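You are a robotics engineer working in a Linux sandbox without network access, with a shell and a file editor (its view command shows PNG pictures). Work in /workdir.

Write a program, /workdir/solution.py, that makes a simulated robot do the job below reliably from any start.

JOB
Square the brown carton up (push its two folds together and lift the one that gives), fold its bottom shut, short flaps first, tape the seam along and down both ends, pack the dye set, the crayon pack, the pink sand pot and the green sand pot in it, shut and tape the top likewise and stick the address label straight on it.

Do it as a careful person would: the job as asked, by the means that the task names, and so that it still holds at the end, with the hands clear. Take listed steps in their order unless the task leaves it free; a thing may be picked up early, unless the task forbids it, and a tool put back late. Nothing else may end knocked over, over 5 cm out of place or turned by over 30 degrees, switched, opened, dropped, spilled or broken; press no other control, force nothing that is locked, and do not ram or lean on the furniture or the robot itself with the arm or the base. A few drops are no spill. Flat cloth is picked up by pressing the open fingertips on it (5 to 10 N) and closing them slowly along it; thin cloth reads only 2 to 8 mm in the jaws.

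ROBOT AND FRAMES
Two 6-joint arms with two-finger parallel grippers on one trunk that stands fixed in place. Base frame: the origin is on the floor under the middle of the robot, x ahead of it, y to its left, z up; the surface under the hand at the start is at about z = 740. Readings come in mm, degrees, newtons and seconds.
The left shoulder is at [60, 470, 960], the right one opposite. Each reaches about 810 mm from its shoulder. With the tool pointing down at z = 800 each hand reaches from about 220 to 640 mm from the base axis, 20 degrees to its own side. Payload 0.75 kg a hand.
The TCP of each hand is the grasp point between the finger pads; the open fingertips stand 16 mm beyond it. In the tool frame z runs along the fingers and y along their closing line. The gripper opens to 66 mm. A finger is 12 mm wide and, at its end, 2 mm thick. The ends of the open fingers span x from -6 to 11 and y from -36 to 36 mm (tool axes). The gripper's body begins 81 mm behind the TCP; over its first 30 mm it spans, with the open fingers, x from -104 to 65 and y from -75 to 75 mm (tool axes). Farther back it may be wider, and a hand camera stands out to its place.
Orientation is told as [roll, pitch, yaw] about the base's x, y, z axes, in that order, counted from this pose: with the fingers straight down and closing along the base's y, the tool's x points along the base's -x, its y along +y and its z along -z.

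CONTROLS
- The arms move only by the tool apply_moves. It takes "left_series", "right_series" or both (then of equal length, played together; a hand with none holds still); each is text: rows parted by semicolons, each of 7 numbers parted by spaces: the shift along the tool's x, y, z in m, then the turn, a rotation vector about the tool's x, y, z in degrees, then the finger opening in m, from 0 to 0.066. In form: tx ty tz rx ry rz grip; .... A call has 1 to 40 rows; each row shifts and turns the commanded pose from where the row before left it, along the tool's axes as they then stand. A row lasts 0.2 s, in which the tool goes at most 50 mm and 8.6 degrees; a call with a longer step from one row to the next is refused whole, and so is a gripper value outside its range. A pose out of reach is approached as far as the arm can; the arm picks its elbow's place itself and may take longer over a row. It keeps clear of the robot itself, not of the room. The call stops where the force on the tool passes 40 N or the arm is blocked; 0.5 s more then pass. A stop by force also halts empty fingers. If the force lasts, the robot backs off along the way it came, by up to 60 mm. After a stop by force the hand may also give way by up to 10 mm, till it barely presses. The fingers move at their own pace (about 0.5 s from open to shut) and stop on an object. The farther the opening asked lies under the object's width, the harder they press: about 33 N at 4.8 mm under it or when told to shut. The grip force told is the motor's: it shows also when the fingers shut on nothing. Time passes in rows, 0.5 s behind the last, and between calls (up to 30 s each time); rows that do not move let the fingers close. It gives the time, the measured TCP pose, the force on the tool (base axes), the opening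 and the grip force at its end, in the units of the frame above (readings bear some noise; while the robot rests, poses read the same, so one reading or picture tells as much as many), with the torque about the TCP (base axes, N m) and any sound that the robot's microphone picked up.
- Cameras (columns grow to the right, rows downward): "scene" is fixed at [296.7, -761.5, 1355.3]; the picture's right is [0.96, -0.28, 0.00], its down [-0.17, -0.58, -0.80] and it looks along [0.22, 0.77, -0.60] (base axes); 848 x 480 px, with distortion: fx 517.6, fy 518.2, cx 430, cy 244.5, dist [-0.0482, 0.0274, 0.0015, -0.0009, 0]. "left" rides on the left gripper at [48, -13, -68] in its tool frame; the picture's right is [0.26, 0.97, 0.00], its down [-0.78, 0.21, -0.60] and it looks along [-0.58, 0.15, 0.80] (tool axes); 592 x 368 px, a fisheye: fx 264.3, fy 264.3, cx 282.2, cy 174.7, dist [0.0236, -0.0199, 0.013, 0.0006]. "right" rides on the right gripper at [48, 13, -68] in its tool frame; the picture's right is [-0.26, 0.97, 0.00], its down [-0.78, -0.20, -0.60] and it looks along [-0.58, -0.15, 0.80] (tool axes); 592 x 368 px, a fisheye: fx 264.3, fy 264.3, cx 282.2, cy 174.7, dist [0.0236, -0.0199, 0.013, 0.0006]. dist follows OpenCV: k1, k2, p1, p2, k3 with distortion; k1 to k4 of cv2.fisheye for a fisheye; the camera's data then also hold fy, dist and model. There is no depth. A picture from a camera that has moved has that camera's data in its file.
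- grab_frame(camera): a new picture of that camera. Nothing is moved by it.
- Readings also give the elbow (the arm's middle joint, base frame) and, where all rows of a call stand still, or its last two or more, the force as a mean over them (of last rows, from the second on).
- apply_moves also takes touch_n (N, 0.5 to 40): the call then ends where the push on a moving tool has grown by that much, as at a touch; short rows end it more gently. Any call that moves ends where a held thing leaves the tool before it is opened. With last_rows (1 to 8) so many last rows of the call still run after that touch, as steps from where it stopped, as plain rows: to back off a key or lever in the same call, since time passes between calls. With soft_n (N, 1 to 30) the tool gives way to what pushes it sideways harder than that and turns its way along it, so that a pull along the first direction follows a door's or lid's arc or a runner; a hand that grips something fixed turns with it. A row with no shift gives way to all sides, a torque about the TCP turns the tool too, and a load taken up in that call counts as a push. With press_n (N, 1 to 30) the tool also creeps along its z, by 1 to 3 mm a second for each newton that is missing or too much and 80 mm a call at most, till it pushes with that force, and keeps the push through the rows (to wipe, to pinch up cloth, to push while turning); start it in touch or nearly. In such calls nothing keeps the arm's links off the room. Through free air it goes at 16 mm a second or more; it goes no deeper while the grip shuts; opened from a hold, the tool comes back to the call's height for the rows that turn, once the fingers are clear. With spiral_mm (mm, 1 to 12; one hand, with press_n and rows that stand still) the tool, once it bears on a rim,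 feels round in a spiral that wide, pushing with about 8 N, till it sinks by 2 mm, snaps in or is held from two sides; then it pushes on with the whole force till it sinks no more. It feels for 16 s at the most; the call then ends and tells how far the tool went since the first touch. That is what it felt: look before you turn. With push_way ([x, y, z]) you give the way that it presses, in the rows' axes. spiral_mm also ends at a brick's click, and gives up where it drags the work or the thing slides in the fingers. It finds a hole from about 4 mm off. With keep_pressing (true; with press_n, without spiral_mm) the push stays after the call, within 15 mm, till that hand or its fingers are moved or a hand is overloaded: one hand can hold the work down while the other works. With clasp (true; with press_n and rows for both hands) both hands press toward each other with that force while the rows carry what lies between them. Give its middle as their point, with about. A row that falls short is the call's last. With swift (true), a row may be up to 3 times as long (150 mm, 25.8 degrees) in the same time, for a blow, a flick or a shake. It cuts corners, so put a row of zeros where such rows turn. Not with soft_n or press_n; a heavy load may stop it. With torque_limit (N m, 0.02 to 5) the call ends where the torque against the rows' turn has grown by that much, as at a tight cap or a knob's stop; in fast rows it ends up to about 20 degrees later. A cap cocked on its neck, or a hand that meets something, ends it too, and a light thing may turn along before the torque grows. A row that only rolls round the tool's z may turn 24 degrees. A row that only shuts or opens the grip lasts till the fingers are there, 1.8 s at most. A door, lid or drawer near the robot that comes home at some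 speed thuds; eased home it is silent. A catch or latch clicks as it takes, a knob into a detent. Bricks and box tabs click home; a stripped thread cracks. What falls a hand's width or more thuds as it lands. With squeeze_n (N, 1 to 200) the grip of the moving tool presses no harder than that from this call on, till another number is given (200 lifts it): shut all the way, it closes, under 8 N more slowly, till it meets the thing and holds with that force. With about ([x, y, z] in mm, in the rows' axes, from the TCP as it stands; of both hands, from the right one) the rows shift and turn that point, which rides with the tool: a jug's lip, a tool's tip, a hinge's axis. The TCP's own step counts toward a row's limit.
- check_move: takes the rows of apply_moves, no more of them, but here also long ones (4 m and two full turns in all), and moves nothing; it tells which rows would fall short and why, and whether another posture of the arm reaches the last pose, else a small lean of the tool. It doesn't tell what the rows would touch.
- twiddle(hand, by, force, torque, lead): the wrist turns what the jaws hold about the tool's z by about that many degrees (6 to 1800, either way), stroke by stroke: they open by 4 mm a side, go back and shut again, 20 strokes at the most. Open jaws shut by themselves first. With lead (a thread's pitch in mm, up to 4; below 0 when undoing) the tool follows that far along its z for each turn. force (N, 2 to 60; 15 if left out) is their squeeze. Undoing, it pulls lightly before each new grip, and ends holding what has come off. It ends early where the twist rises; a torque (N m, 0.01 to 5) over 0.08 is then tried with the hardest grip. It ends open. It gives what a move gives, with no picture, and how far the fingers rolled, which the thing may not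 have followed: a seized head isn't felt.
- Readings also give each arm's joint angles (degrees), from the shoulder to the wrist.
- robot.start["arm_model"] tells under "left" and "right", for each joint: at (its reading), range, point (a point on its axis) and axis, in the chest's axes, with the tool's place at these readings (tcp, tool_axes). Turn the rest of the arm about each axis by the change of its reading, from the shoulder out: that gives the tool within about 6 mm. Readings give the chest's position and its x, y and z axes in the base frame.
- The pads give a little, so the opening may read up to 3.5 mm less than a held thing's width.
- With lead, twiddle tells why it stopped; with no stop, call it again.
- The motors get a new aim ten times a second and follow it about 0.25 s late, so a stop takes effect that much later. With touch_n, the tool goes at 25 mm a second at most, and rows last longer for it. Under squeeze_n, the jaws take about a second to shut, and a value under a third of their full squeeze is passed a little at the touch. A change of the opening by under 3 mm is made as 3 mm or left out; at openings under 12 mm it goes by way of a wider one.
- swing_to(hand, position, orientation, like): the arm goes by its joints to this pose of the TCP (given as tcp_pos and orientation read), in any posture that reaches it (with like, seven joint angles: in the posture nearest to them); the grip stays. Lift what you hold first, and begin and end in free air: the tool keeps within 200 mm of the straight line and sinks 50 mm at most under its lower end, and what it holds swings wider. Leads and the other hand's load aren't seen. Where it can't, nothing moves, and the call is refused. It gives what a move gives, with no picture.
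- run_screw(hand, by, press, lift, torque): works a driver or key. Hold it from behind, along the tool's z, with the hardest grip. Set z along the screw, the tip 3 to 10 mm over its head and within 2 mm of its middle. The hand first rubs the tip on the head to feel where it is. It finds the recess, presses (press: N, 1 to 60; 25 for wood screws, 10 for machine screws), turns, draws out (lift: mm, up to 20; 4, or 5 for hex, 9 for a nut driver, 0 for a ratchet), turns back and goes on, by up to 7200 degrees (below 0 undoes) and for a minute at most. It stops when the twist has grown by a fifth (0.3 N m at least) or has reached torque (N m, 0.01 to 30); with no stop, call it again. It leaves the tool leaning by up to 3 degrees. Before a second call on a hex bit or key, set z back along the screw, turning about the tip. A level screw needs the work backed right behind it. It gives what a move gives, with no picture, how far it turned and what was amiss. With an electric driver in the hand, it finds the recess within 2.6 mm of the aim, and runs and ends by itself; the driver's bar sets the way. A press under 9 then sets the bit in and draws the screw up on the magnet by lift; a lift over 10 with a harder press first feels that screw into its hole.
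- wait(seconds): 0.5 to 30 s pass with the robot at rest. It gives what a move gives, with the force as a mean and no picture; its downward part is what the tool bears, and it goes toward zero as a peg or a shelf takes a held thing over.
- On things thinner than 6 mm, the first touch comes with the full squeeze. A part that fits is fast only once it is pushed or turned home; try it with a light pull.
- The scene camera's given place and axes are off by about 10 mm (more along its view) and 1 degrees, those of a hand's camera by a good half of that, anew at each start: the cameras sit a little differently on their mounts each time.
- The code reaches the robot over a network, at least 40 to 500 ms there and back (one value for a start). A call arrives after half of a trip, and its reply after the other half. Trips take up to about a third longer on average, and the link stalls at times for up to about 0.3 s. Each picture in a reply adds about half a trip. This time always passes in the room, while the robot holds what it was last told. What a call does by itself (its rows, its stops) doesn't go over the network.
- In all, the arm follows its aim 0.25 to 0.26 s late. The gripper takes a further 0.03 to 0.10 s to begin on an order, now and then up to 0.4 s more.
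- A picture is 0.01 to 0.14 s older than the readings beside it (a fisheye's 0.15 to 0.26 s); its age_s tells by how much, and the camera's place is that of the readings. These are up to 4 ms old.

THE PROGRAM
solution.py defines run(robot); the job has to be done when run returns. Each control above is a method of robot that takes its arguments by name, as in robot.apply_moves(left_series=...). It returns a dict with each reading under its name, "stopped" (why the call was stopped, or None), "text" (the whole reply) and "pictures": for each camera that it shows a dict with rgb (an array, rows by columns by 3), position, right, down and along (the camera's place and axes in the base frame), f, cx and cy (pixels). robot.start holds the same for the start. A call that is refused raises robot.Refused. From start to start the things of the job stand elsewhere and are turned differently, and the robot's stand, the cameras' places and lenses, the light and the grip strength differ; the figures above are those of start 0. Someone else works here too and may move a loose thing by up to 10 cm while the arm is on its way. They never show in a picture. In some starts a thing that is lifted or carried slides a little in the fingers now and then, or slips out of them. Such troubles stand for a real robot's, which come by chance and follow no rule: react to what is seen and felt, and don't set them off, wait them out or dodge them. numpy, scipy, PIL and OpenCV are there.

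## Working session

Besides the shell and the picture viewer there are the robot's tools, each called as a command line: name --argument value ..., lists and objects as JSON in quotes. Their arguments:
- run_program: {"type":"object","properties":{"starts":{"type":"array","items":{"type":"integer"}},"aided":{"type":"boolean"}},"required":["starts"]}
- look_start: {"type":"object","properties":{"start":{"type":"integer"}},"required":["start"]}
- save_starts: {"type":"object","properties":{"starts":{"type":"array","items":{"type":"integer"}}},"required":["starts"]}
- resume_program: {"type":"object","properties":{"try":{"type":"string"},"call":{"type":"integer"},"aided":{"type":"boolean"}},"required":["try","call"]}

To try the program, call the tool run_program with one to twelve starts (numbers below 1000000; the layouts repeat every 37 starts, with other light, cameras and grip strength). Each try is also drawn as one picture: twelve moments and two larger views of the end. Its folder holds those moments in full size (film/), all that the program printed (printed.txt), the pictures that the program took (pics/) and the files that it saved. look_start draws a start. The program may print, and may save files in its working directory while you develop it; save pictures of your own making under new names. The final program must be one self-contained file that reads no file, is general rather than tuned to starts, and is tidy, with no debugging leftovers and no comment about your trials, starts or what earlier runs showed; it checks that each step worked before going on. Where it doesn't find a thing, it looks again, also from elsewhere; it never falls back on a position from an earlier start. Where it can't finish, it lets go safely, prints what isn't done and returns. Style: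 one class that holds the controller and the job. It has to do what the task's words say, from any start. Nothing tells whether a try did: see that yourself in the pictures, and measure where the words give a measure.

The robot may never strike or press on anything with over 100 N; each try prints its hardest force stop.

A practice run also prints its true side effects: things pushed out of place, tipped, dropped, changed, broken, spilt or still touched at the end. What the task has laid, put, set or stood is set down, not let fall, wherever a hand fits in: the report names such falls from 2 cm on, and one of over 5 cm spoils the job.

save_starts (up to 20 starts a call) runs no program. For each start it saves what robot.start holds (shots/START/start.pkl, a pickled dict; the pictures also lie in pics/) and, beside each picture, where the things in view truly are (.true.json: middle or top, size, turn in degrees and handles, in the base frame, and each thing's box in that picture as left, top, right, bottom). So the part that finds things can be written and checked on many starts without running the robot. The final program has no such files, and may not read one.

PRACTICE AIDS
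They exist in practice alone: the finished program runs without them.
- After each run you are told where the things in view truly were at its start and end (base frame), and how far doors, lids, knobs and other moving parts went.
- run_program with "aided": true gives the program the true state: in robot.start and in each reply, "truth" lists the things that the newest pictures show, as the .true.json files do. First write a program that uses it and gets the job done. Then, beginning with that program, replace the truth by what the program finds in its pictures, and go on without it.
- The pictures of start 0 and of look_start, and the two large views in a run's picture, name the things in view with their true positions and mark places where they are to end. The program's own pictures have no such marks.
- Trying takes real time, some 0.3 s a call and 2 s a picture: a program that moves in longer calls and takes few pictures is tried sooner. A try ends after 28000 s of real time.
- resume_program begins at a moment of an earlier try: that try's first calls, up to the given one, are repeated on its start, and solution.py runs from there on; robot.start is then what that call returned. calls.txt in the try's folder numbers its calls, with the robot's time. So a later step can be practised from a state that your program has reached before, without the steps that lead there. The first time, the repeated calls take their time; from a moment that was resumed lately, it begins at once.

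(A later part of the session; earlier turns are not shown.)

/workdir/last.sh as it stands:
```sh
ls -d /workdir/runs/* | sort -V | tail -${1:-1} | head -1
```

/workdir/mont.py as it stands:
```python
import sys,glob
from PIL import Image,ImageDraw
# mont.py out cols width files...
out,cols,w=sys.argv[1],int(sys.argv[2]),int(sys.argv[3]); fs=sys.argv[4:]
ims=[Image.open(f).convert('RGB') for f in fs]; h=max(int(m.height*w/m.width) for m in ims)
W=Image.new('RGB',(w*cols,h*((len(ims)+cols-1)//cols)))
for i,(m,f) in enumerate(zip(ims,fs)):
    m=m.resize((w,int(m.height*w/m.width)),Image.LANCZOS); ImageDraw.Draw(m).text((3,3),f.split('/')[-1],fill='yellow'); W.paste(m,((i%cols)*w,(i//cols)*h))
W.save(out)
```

```bash
cd /workdir; bash lg | sed -e 's/ eo=.*F=/ F=/' ; d=$(bash last.sh); python3 mont.py v/a.png 3 660 $(ls $d/pics/*scene.png | tail -3)
```

```text
   gun  roller [ 429.4 -161.3  931.8] in tool [-163.   -28.7  109.4] slip(u,v,w) [0.  1.6 2.2] alpha 63 w [-11. -56.  -1.]
[152|349]  r p=[ 422.7 -158.3 1138.2] e=[-3.6 -5.6  1.7] F=[-5.5 -2.1 -7.3] g=21.9/23.1  
   gun  roller [ 437.6 -164.9  934.9] in tool [-165.3  -32.2  115. ] slip(u,v,w) [0.3 1.7 1. ] alpha 75 w [-13. -56.  -0.]
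[153|350]  r p=[ 418.7 -159.3 1129.6] e=[-5.1 -4.5  0.7] F=[4.5 2.7 4.5] g=21.9/22.9  
     {'heard': 'rip'}
[154|352]  r p=[ 441.2 -161.6 1130.2] e=[-7.  -1.1  1.3] F=[-5.4 -1.3  0.7] g=21.9/22.7  
     {'heard': 'rip'}
[155|354]  r p=[ 462.5 -169.  1154.1] e=[-3.  -4.5 -3.5] F=[-5.3 -2.6 -7.2] g=21.9/22.9  
   roller a,f,z [80.9 -8.3 30.3] alpha 81 w [ -0.9 -57.3   1. ]
[156|359]  l p=[370.3 -76.1 947.6] e=[-0.4 -0.9  1. ] F=[-3.   6.9 -1.3] g=29.7/0.2  
[158|362]  l p=[368.7 -78.  933.8] e=[-2.  -2.8  7.2] F=[-4.   3.7 21.4] g=28.1/0.1  
    carton [361.0, -226.0, 864.0] -13.0 90 bbf=90 btf=-1 bw=93 fbf=79 ftf=4 lbf=90 ltf=-1 lw=87 rbf=92 rtf=1 rw=87
[160|365]  r p=[ 420.9 -162.5 1133.7] e=[-2.9 -7.7  4.8] F=[5.7 0.6 6.7] g=21.6/23.5  
     {'heard': 'rip'}
[161|372]  r p=[ 278.6 -144.7 1122.6] e=[ 35.6 -31.6  -4. ] F=[17.6 -5.6  3. ] g=24.0/23.4  
     {'heard': 'rip, rip, rip'}
   roller a,f,z [-30.2 -27.4  16.1] alpha 60 w [ -4.9 -57.1   0. ]
    carton [351.0, -230.0, 865.0] -15.0 90 bbf=90 btf=-1 bw=93 fbf=90 ftf=4 lbf=90 ltf=-1 lw=87 rbf=92 rtf=1 rw=87
[162|374]  r p=[ 260.5 -133.5 1143.8] e=[ 17.5 -20.4  -5.8] F=[ 3.8 -0.6 -7.2] g=23.5/20.6  
[ 58.1 -25.  115.2   3.8  34.3 149.7]
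[163|382]  r p=[  87.7  -84.8 1038.7] e=[ 15.  -11.   -3.5] F=[ 0.1  0.1 -2.5] g=21.9/23.0  
     {'heard': 'snap'}
[114.3  -4.4 129.8  92.5 -67.1  51.5] [116.1  -2.4 127.8  91.2 -68.1  51.9]
   gun  roller [ 214.4 -198.5  935. ] in tool [-191.2  -35.    44.2] slip(u,v,w) [ -1.5 -18.2  -1.8] alpha 23 w [-30. -48.  11.]
[164|384]  r p=[  91.3  -81.  1005.1] e=[ 13.2 -11.1  -2.2] F=[-1.4 -0.4 -2. ] g=21.9/23.1  
   roller a,f,z [-132.5   -9.1  -16.1] alpha 24 w [ -1.2 -57.3   1.1]
    carton [351.0, -229.0, 864.0] -15.0 90 bbf=90 btf=-1 bw=93 fbf=90 ftf=2 lbf=90 ltf=-1 lw=87 rbf=92 rtf=1 rw=87
SAVED near call 165 /workdir/runs/046_start9
[166|386]  r p=[ 102.7  -85.5 1005.5] e=[  9.  -12.   -1.8] F=[-4.   4.9 -8. ] g=23.0/22.9  
   roller a,f,z [-132.5  -17.2  -32.3] alpha 29 w [ -4.7 -57.1  -1. ]
[167|387]  r p=[ 108.8  -87.  1005.3] e=[ 11.3 -12.6  -2. ] F=[-5.5  5.7 -8.1] g=23.8/22.6  
   roller a,f,z [-131.1  -18.8  -40.4] alpha 31 w [ -5.6 -57.   -1. ]
[168|388]  r p=[ 116.1  -87.8 1005.4] e=[ 14.7 -12.5  -1.9] F=[-5.9  6.1 -7.5] g=25.1/23.3  
   roller a,f,z [-132.1  -18.4  -49.9] alpha 35 w [ -6.2 -57.   -1.1]
[169|389]  r p=[117.  -87.5 995. ] e=[ 15.6 -12.2  -0.3] F=[-2.8  1.3  0.5] g=25.1/23.1  
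   roller a,f,z [-131.1  -18.2  -60.9] alpha 35 w [ -6.2 -57.   -1.1]
[170|390]  r p=[117.2 -88.5 985. ] e=[ 15.8 -13.2  -0.3] F=[-4.   1.8  0. ] g=25.1/23.3  
   roller a,f,z [-131.3  -17.5  -71. ] alpha 35 w [ -5.7 -57.   -1. ]
[171|392]  r p=[116.8 -88.6 976.3] e=[ 15.4 -13.3   1. ] F=[-3.9  1.8 -0.9] g=25.1/22.9  
   roller a,f,z [-132.2  -17.8  -80. ] alpha 35 w [ -5.7 -57.   -1. ]
[172|393]  r p=[118.1 -88.4 966.4] e=[ 16.7 -13.1   1.1] F=[-3.   2.6  0. ] g=25.1/22.8  
   roller a,f,z [-131.3  -17.5  -90. ] alpha 35 w [ -5.7 -57.   -1. ]
[173|395]  r p=[118.1 -88.7 957. ] e=[ 16.7 -13.4   1.7] F=[-4.1  1.4  0.1] g=25.1/23.0  
   roller a,f,z [-132.4  -17.4 -100.8] alpha 35 w [ -5.7 -57.   -1. ]
[174|396]  r p=[118.6 -88.5 948.3] e=[ 17.2 -13.2   3. ] F=[-2.7  1.   0. ] g=25.1/23.5  
   roller a,f,z [-132.4  -17.4 -109.8] alpha 35 w [ -5.7 -57.   -1. ]
[175|397]  r p=[119.4 -89.3 938. ] e=[ 18.  -14.    2.7] F=[-1.5 -0.4  0. ] g=25.1/23.3  
   roller a,f,z [-129.9  -18.9 -118.9] alpha 35 w [ -6.2 -57.   -1.1]
    carton [351.0, -229.0, 864.0] -15.0 90 bbf=90 btf=-1 bw=93 fbf=90 ftf=2 lbf=90 ltf=3 lw=87 rbf=92 rtf=1 rw=87
SAVED neardown call 175 /workdir/runs/046_start9
[176|401]  r p=[  83.8  -80.5 1069.1] e=[ 13.5 -12.4  -6.2] F=[-0.9  1.3 -9.4] g=25.1/23.0  
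```

View /workdir/v/a.png

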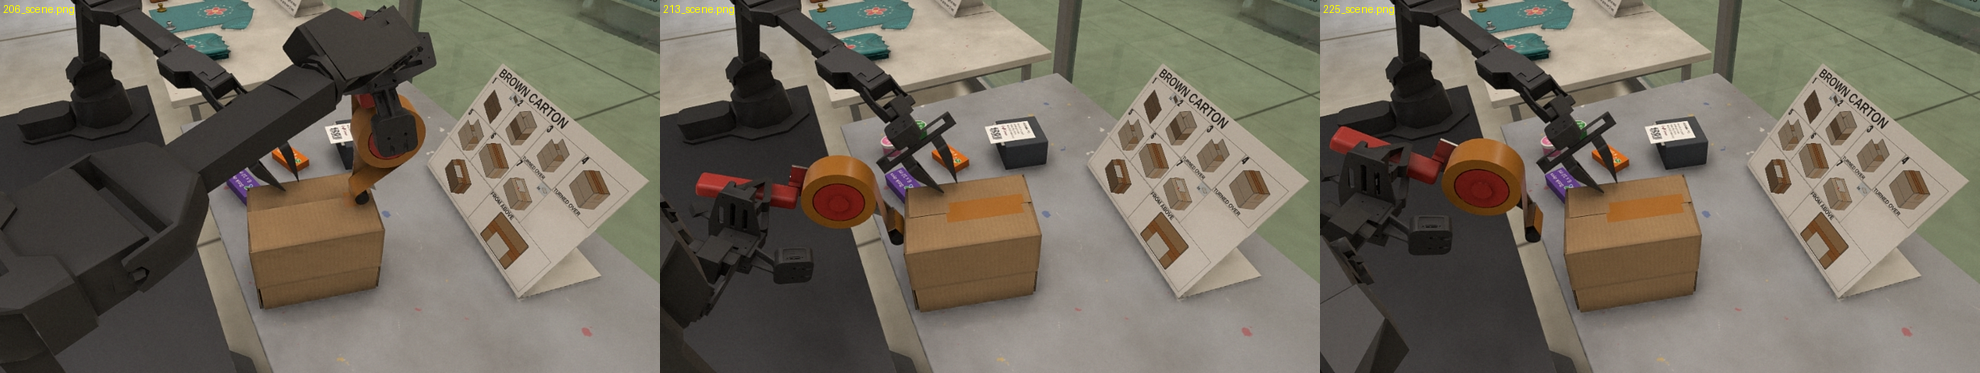

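```bash
cd /workdir; ls; ls runs | tail -20
```

```text
__pycache__
crop.py
ctl.py
dry.py
last.sh
lg
lib.py
mont.py
ortho.py
ov.py
pics
runs
shots
solution.py
st
start0
steps.py
v
027_start9
028_start9
029_start9
030_start9
031_start9
032_start9
033_start9
034_start9
035_start9
036_start9
037_start9
038_start9
039_start9
040_start9
041_start9
042_start9
043_start9
044_start9
045_start9
046_start9
```

```bash
cd /workdir; cat lib.py ctl.py
```

```text
import numpy as np, time, os, pickle, cv2
from scipy.spatial.transform import Rotation as Rot
np.set_printoptions(precision=1,suppress=True,linewidth=200)
R0=np.diag([-1.,1,-1])
def V(*a): return np.array(a,float)
X,Y,Z=np.eye(3)
def unit(v): return np.asarray(v,float)/np.linalg.norm(v)
def ori(o): return Rot.from_euler('xyz',o,degrees=True).as_matrix()@R0
def rpy(R): return Rot.from_matrix(R@R0).as_euler('xyz',degrees=True)
def rot(ax,deg): return Rot.from_rotvec(unit(ax)*np.radians(deg)).as_matrix()
def rvec(R): return np.degrees(Rot.from_matrix(R).as_rotvec())
def frame(z,y=None,x=None):
    z=unit(z)
    if y is not None:
        x=unit(np.cross(y,z)); y=np.cross(z,x)
    else:
        y=unit(np.cross(z,x)); x=np.cross(y,z)
    return np.column_stack([x,y,z])
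LIM=np.array([[-175,175],[-104,70],[2,178],[-175,175],[-105,126],[-175,175]],float)
def ik(h,p,R,flip=False):
    """joint angles (6) ; None when out of reach"""
    if h=='left':
        M=np.diag([1.,-1,1]); p=M@p; R=M@R@M
    w=p-200*R[:,2]-V(60,-470,960)
    q1=np.degrees(np.arctan2(w[1],w[0])); r=np.hypot(w[0],w[1]); d=np.hypot(r,w[2])
    a,b=305.94,300
    if d>a+b-0.5: return None
    el=np.degrees(np.arccos((d*d-a*a-b*b)/(2*a*b)))
    up=np.degrees(np.arctan2(r,w[2]))-np.degrees(np.arccos((a*a+d*d-b*b)/(2*a*d)))
    q2=up-11.31; q3=el+11.31
    F=rot(Z,q1)@rot(Y,q2+q3)
    e=Rot.from_matrix(F.T@R).as_euler('ZYZ',degrees=True)
    if flip: e=V((e[0]+360)%360-180,-e[1],(e[2]+360)%360-180)
    return V(q1,q2,q3,*e)
def fk(h,q):
    F=rot(Z,q[0])@rot(Y,q[1]); e=V(60,-470,960)+F@V(60,0,300)
    F=F@rot(Y,q[2]); w=e+F@V(0,0,300)
    R=F@rot(Z,q[3])@rot(Y,q[4])@rot(Z,q[5]); p=w+200*R[:,2]
    if h=='left':
        M=np.diag([1.,-1,1]); return M@p,M@R@M,M@e,M@w
    return p,R,e,w
def jac(h,q):
    p,R=fk(h,q)[:2];J=np.zeros((6,6))
    for i in range(6):
        d=q.copy();d[i]+=.01;p1,R1=fk(h,d)[:2];J[:3,i]=(p1-p)/1000/np.radians(.01);J[3:,i]=rvec(R1@R.T)/.01
    return J
KQ=V(72,300,260,70,90,9)
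def loaded(h,p,R,F,at=None):
    q=ik(h,p,R);M=np.zeros(3) if at is None else np.cross((at-p)/1000,F)
    return fk(h,q+np.degrees(jac(h,q).T@np.r_[F,M]/KQ))[:2]
CAM={'right':(V(48,13,-68),V(-.26,.97,0),V(-.58,-.15,.8)),'left':(V(48,-13,-68),V(.26,.97,0),V(-.58,.15,.8))}
def cam_axes(c): return np.array([c['right'],c['down'],c['along']],float)
def project(c,P):
    q=(np.atleast_2d(P)-np.array(c['position']))@cam_axes(c).T
    K=np.array([[c['f'],0,c['cx']],[0,c['fy'],c['cy']],[0,0,1.]]);d=np.array(c['dist'],float)
    if c['model']=='fisheye':
        r=np.hypot(q[:,0],q[:,1])+1e-9; t=np.arctan2(r,q[:,2]); td=t*(1+d[0]*t**2+d[1]*t**4+d[2]*t**6+d[3]*t**8)
        return np.column_stack([c['cx']+c['f']*td*q[:,0]/r,c['cy']+c['fy']*td*q[:,1]/r])
    return cv2.projectPoints(q,np.zeros(3),np.zeros(3),K,d)[0][:,0]
def rays(c,uv):
    uv=np.atleast_2d(np.array(uv,float));d=np.array(c['dist'],float)
    if c['model']=='fisheye':
        x=(uv[:,0]-c['cx'])/c['f'];y=(uv[:,1]-c['cy'])/c['fy'];td=np.hypot(x,y)+1e-9;t=td.copy()
        for _ in range(8): t=td/(1+d[0]*t**2+d[1]*t**4+d[2]*t**6+d[3]*t**8)
        q=np.column_stack([np.sin(t)*x/td,np.sin(t)*y/td,np.cos(t)])
    else:
        K=np.array([[c['f'],0,c['cx']],[0,c['fy'],c['cy']],[0,0,1.]])
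        n=cv2.undistortPoints(uv[:,None],K,d)[:,0];q=np.column_stack([n,np.ones(len(n))]);q/=np.linalg.norm(q,axis=1)[:,None]
    return q@cam_axes(c)
def on_plane(c,uv,z):
    r=rays(c,uv);p=np.array(c['position']);return p+r*((z-p[2])/r[:,2])[:,None]
H=('left','right')
def tool(tip,R): return tip-16*R[:,2]
def tilt(d,deg): return -Z*np.cos(np.radians(deg))+unit(d)*np.sin(np.radians(deg))
class Dev:
    def __init__(s,robot):
        import sys; sys.stdout=open('log.txt','w',buffering=1)
        s.robot=robot; s.r=robot.start; s.n=0; s.log=[]
        s.cmd={h:s.pose(h) for h in H}; s.grip={h:66. for h in H}; s.T={}; s.note(s.r)
    def note(s,r):
        for t in r.get('truth',[]) : s.T[t['name']]=t
    def pose(s,h): return V(*s.r[h+'_tcp_pos']),ori(s.r[h+'_orientation'])
    def force(s,h): return V(*s.r[h+'_wrist_force'])
    def q(s,h): return np.delete(V(*s.r[h+'_joint angles']),2)
    def call(s,name,**kw):
        r=getattr(s.robot,name)(**kw); s.n+=1; s.note(r)
        if 'left_tcp_pos' in r: s.r=r
        return r
    def show(s,hs=H,tag=''):
        for h in hs:
            print(f"[{s.n}] {tag} {h[0]} p={s.pose(h)[0]} e={s.pose(h)[0]-s.cmd[h][0]} eo={rvec(s.pose(h)[1]@s.cmd[h][1].T)} F={s.force(h)} g={s.r[h+'_grip_width']}/{s.r[h+'_grasp_force']}", (s.r['stopped'] or '')[:60], s.r.get('sound',''))
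    def path(s,step=30,turn=7,hold=0,quiet=False,**kw):
        """left=/right= lists of (p,R[,grip]) played together"""
        hs=[h for h in H if h in kw]; W={h:kw.pop(h) for h in hs}
        pts={h:[] for h in hs}; cur={h:(*s.cmd[h],s.grip[h]) for h in hs}
        for i in range(len(W[hs[0]])):
            nx={h:tuple(W[h][i][k] if k<len(W[h][i]) and W[h][i][k] is not None else cur[h][k] for k in range(3)) for h in hs}
            n=max(1,int(np.ceil(max(max(np.linalg.norm(nx[h][0]-cur[h][0])/step,np.linalg.norm(rvec(cur[h][1].T@nx[h][1]))/turn) for h in hs)-1e-6)))
            for h in hs:
                rv=np.radians(rvec(cur[h][1].T@nx[h][1]))
                for k in range(1,n+1): pts[h].append((cur[h][0]+(nx[h][0]-cur[h][0])*k/n,cur[h][1]@Rot.from_rotvec(rv*k/n).as_matrix(),nx[h][2]))
            cur=nx
        for h in hs: pts[h]+=[pts[h][-1]]*hold
        for h in hs:
            for p1,R1,g in pts[h]:
                q=ik(h,p1,R1)
                if q is None or q[1]>70 or q[2]>178 or q[4]>126: raise RuntimeError(f'unreachable {h} {p1} {rpy(R1)} {q}')
        for a in range(0,len(pts[hs[0]]),40):
            ser={}
            for h in hs:
                rows=[];p,R=s.cmd[h]
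                for p1,R1,g in pts[h][a:a+40]:
                    rows.append(' '.join('%.6f'%v for v in [*(R.T@(p1-p)/1000),*rvec(R.T@R1),g/1000])); p,R=p1,R1
                ser[h+'_series']=';'.join(rows); s.cmd[h]=(p,R); s.grip[h]=g
            r=s.call('apply_moves',**ser,**kw)
            if not quiet: s.show(hs)
            for h in hs: s.log.append((h,s.cmd[h],s.q(h),s.force(h),V(*s.r[h+'_ft_torque']),bool(r['stopped']) or bool(kw)))
            pickle.dump(s.log,open('data.pk','wb'))
            extra=[k for k in r if not any(k.startswith(x) for x in('left_','right_','chest','left joints','right joints')) and k not in('stopped','text','time_s','truth','pictures','stops so far') and not k.startswith('stopped in')]
            if extra: print('    ',str({k:r[k] for k in extra})[:250])
            if any('out of reach' in k for k in extra): r['stopped']=r['stopped'] or 'short'
            if r['stopped'] or 'press_n' in kw or 'soft_n' in kw:
                for h in hs: s.cmd[h]=s.pose(h)
                if r['stopped']: return r
        return r
    def go(s,h,p=None,R=None,g=None,**kw): return s.path(**{h:[(p,R,g)]},**kw)
    def by(s,h,d,**kw): return s.go(h,s.cmd[h][0]+V(*d),**kw)
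    def settle(s,h,p,n=2,tol=1.5):
        for i in range(n):
            e=p-s.pose(h)[0]
            if np.linalg.norm(e)<tol: break
            s.by(h,e)
    def touch(s,h,d,n=5,step=4,**kw):
        r=s.by(h,d,step=step,touch_n=n,**kw); return s.pose(h)[0] if r['stopped'] else None
    def pic(s,cam,tag=None):
        r=s.call('grab_frame',camera=cam); c=r['pictures'][cam]
        name=f'{s.n:03d}_{cam}'+('_'+tag if tag else '')
        pickle.dump((c,r.get('truth'),{k:v for k,v in s.r.items() if k not in('pictures','truth')}),open(name+'.pkl','wb'))
        return c
    def carton(s):
        o=[]
        for k,t in s.T.items():
            if k.startswith('brown carton ') and 'now' in t: o.append(f"{''.join(w[0] for w in k.split()[2:])}={t['now']:.0f}")
        t=s.T.get('brown carton',{}); print('    carton',t.get('centre'),t.get('yaw'),t.get('tilt'),' '.join(sorted(o)))
    def save(s,name):
        pickle.dump({k:v for k,v in s.__dict__.items() if k not in('robot',)},open(f'/workdir/st/{name}.pkl','wb')); print('SAVED',name,'call',s.n,os.getcwd())
    def load(s,name):
        s.__dict__.update(pickle.load(open(f'/workdir/st/{name}.pkl','rb')))
from lib import *
LAG=V(.17,.58,.36,.2,.2,.25); BIAS=V(0,-.25,0,0,0,0)
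def slerp(A,B,t): return A@Rot.from_rotvec(np.radians(rvec(A.T@B))*t).as_matrix()
def iknear(h,p,R,near):
    q=ik(h,p,R)
    if q is None: return None
    c=[q,q*V(1,1,1,1,-1,1)+V(0,0,0,180,0,180)]; c=[near+(x-near+180)%360-180 for x in c]
    return min(c,key=lambda x:np.abs(x-near)[3:].sum())
class W:
    def __init__(s,p=None,R=None,g=None,F=None): s.p,s.R,s.g,s.F=p,R,g,F
class Ctl(Dev):
    def __init__(s,robot):
        Dev.__init__(s,robot); s.at={h:np.zeros(3) for h in H}
        s.want={h:s.pose(h) for h in H}; s.qw={h:s.q(h) for h in H}; s.F={h:np.zeros(3) for h in H}; s.way={h:np.zeros(6) for h in H}; s.trim={h:BIAS.copy() for h in H}
    def show(s,hs=H,tag=''):
        for h in hs:
            print(f"[{s.n}|{s.r['time_s']:.0f}] {tag} {h[0]} p={s.pose(h)[0]} e={s.pose(h)[0]-s.want[h][0]} eo={rvec(s.pose(h)[1]@s.want[h][1].T)} F={s.force(h)} g={s.r[h+'_grip_width']}/{s.r[h+'_grasp_force']}", (s.r['stopped'] or '')[:60], s.r.get('sound',''))
    def joints(s,h,p,R,near=None):
        near=s.qw[h] if near is None else near
        q=iknear(h,p,R,near)
        if q is None or (q<LIM[:,0]).any() or (q>LIM[:,1]).any(): raise RuntimeError(f'unreachable {h} {p} {rpy(R)} {q}')
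        return q
    def swing(s,h,p,R,flip=False):
        q=ik(h,p,R,flip); print('swing',s.q(h),'->',q)
        r=s.call('swing_to',hand=h,position=[float(x) for x in p],orientation=[float(x) for x in rpy(R)],like=[float(x) for x in np.insert(q,2,0)])
        s.reset(h); s.want[h]=s.cmd[h]=(p,R); s.show([h]); print(s.q(h))
    def move(s,step=30,turn=6,hold=0,quiet=False,fstep=6,comp=True,**kw):
        hs=[h for h in H if h in kw]; Ws={h:kw.pop(h) for h in hs}
        Ws={h:w if isinstance(w,list) else [w] for h,w in Ws.items()}
        n=max(len(w) for w in Ws.values()); Ws={h:w+[W()]*(n-len(w)) for h,w in Ws.items()}
        cur={h:(*s.want[h],s.grip[h],s.F[h]) for h in hs}; pts={h:[] for h in hs}
        qs={h:s.qw[h] for h in hs}
        for i in range(n):
            nx={h:tuple(c if v is None else v for v,c in zip((Ws[h][i].p,Ws[h][i].R,Ws[h][i].g,Ws[h][i].F),cur[h])) for h in hs}
            tw={}; sw={}
            for h in hs:
                a,b=cur[h],nx[h]; D=a[1].T@b[1]; c=np.cross(Z,D[:,2]); an=np.degrees(np.arctan2(np.linalg.norm(c),D[2,2]))
                sw[h]=unit(c)*an if an>1e-6 else np.zeros(3); t0=rvec(Rot.from_rotvec(np.radians(sw[h])).as_matrix().T@D)[2]
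                for t in (t0,t0-360*np.sign(t0)):
                    q=qs[h]
                    for u in np.linspace(0,1,2+int((an+abs(t))/15))[1:]:
                        q1=iknear(h,a[0]+(b[0]-a[0])*u,a[1]@Rot.from_rotvec(np.radians(sw[h]*u)).as_matrix()@rot(Z,t*u),q); q=q if q1 is None else q1
                    if abs(q[5])<175: break
                tw[h]=t; qs[h]=q
            m=max(1,int(np.ceil(max(max(np.linalg.norm(nx[h][0]-cur[h][0])/step,np.hypot(np.linalg.norm(sw[h]),tw[h])/turn,np.linalg.norm(nx[h][3]-cur[h][3])/fstep) for h in hs)-1e-6)))
            for h in hs:
                a,b=cur[h],nx[h]
                for k in range(1,m+1): t=k/m; pts[h].append((a[0]+(b[0]-a[0])*t,a[1]@Rot.from_rotvec(np.radians(sw[h]*t)).as_matrix()@rot(Z,tw[h]*t),b[2],a[3]+(b[3]-a[3])*t))
            cur=nx
        return s.play(pts,hold,quiet,comp,**kw)
    def solve(s,h,p,R,near,sign=0):
        q=ik(h,p,R)
        if q is None: raise RuntimeError(f'unreachable {h} {p} {rpy(R)}')
        c=[x for x in (q,ik(h,p,R,True)) if (x>LIM[:,0]).all() and (x<LIM[:,1]).all() and x[4]*sign>=0]
        if not c: raise RuntimeError(f'unreachable {h} {p} {rpy(R)} {q}')
        return min(c,key=lambda x:np.abs(x-near)[3:].sum())
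    def fly(s,speed=1.,sign=0,quiet=False,**kw):
        hs=[h for h in H if h in kw]; Ws={h:kw.pop(h) for h in hs}; Ws={h:w if isinstance(w,list) else [w] for h,w in Ws.items()}
        n=max(len(w) for w in Ws.values()); pts={h:[] for h in hs}; cur={h:(s.qw[h],s.grip[h],s.F[h]) for h in hs}
        for i in range(n):
            nx={}; m=1
            for h in hs:
                w=Ws[h][i] if i<len(Ws[h]) else W(); q0=cur[h][0]; p,R=fk(h,q0)[:2]
                q=s.solve(h,p if w.p is None else w.p,R if w.R is None else w.R,q0,sign); nx[h]=(q,cur[h][1] if w.g is None else w.g,cur[h][2] if w.F is None else w.F)
                P=[fk(h,q0+(q-q0)*t)[:2] for t in np.linspace(0,1,9)]
                m=max(m,max(max(np.linalg.norm(a[0]-b[0])/30,np.linalg.norm(rvec(a[1].T@b[1]))/6) for a,b in zip(P,P[1:]))*8/speed,np.abs(q-q0).max()/8/speed)
            m=int(np.ceil(m))
            for h in hs:
                for k in range(1,m+1):
                    q=cur[h][0]+(nx[h][0]-cur[h][0])*k/m; pts[h].append((*fk(h,q)[:2],nx[h][1],cur[h][2]+(nx[h][2]-cur[h][2])*k/m,q))
            cur=nx
        return s.play(pts,0,quiet,True,**kw)
    def play(s,pts,hold,quiet,comp,**kw):
        seq={}; hs=list(pts)
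        for h in hs:
            q0=s.qw[h]; way=s.way[h]; seq[h]=[]
            for p,R,g,F,*q in pts[h]+[pts[h][-1]]*hold:
                q=q[0] if q else s.joints(h,p,R,q0); way=np.clip(way+(q-q0)/.12,-1,1) if comp else way; q0=q
                qc=q+s.trim[h]+way*LAG+(np.degrees(jac(h,q).T@np.r_[F,np.cross(R@s.at[h],F)/1000]/KQ) if F.any() else 0)
                seq[h].append((*fk(h,qc)[:2],g,(p,R),F,way,q))
        rows={h:[] for h in hs}; last={h:s.cmd[h] for h in hs}
        for i in range(len(seq[hs[0]])):
            m=int(max(max(np.linalg.norm(seq[h][i][0]-last[h][0])/49,np.linalg.norm(rvec(last[h][1].T@seq[h][i][1]))/8.4) for h in hs))+1
            for h in hs:
                e=seq[h][i]
                for k in range(1,m+1): rows[h].append((last[h][0]+(e[0]-last[h][0])*k/m,slerp(last[h][1],e[1],k/m),*e[2:]))
                last[h]=e[:2]
        for a in range(0,len(rows[hs[0]]),40):
            ser={}
            for h in hs:
                txt=[];p,R=s.cmd[h]
                for p1,R1,g,want,F,way,q in rows[h][a:a+40]:
                    txt.append(' '.join('%.6f'%v for v in [*(R.T@(p1-p)/1000),*rvec(R.T@R1),g/1000])); p,R=p1,R1
                ser[h+'_series']=';'.join(txt); s.cmd[h]=(p,R); s.grip[h]=g; s.want[h]=want; s.F[h]=F; s.way[h]=way; s.qw[h]=q
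            r=s.call('apply_moves',**ser,**kw)
            if not quiet or r['stopped']: s.show(hs)
            extra=[k for k in r if not any(k.startswith(x) for x in('left_','right_','chest','left joints','right joints')) and k not in('stopped','text','time_s','truth','pictures','stops so far') and not k.startswith('stopped in')]
            if extra: print('    ',str({k:r[k] for k in extra})[:250])
            if any('out of reach' in k for k in extra): r['stopped']=r['stopped'] or 'short'
            if r['stopped'] or 'press_n' in kw or 'soft_n' in kw:
                for h in hs: s.reset(h)
                if r['stopped']: return r
        return r
    def reset(s,h):
        s.cmd[h]=s.want[h]=s.pose(h); s.qw[h]=iknear(h,*s.pose(h),s.q(h)); s.qw[h]=s.q(h) if s.qw[h] is None else s.qw[h]; s.F[h]=np.zeros(3); s.way[h]=np.zeros(6)
    def go(s,h,p=None,R=None,g=None,F=None,**kw): return s.move(**{h:W(p,R,g,F)},**kw)
    def by(s,h,d,g=None,F=None,**kw): return s.go(h,s.want[h][0]+V(*d),g=g,F=F,**kw)
    def settle(s,hs=H,n=2,tol=1.2,quiet=True):
        if isinstance(hs,str): hs=[hs]
        for i in range(n):
            todo=[h for h in hs if np.linalg.norm(s.pose(h)[0]-s.want[h][0])>tol]
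            if not todo: break
            for h in todo:
                e=s.joints(h,*s.want[h])-iknear(h,*s.pose(h),s.qw[h]); big=np.abs(e)>.08
                s.trim[h]=np.clip(s.trim[h]+np.where(big,e,0),-1.5,1.5); s.way[h]=np.where(big,np.sign(e),s.way[h])
            s.move(**{h:W() for h in todo},quiet=quiet,hold=1)
    def touch(s,h,d,n=5,step=4,**kw):
        r=s.by(h,d,step=step,touch_n=n,**kw); return s.pose(h)[0] if r['stopped'] else None
    def load(s,name):
        qw=s.qw; Dev.load(s,name)
        if s.qw is qw: s.qw={h:s.q(h) for h in H}
    def C(s):
        t=s.T['brown carton']; a=rot(Z,t['yaw'])@X; return V(*t['centre']),a
    def gunpose(s):
        if os.environ.get('DRY'):
            p,T=s.pose('right'); R=T@s.Rtg; return p+T@V(-165,-42,98)-R@V(141,-50,0),R
        t=s.T['red tape gun']; G=V(*t['centre']); hd=V(*t['handles'][0])-G
        from scipy.optimize import least_squares
        R0_=s.pose('right')[1]@s.Rtg
        def f(x):
            R=Rot.from_rotvec(x).as_matrix()@R0_
            return np.r_[R@V(-93.4,-17,0)-hd,(np.degrees(np.arccos(np.clip(R[2,2],-1,1)))-t['tilt']),np.hypot(*R[:2,0])*((np.degrees(np.arctan2(R[1,0],R[0,0]))-t['yaw']+180)%360-180)]
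        R=Rot.from_rotvec(least_squares(f,np.zeros(3)).x).as_matrix()@R0_
        return G,R
    def gunfix(s,tag=''):
        G,R=s.gunpose(); p,T=s.pose('right'); ro=G+R@V(141,-50,0)
        print('   gun',tag,'roller',ro,'in tool',T.T@(ro-p),'slip(u,v,w)',rvec(s.Rtg.T@T.T@R),'alpha %.0f'%np.degrees(np.arcsin(-R[2,0])),'w',np.round(R[:,2]*57.3))
        return T.T@(ro-p),T.T@R
def gunR(d,al):
    u=-(np.cos(np.radians(al))*d+np.sin(np.radians(al))*Z); w=np.cross(Z,d); return np.column_stack([u,np.cross(w,u),w])
```

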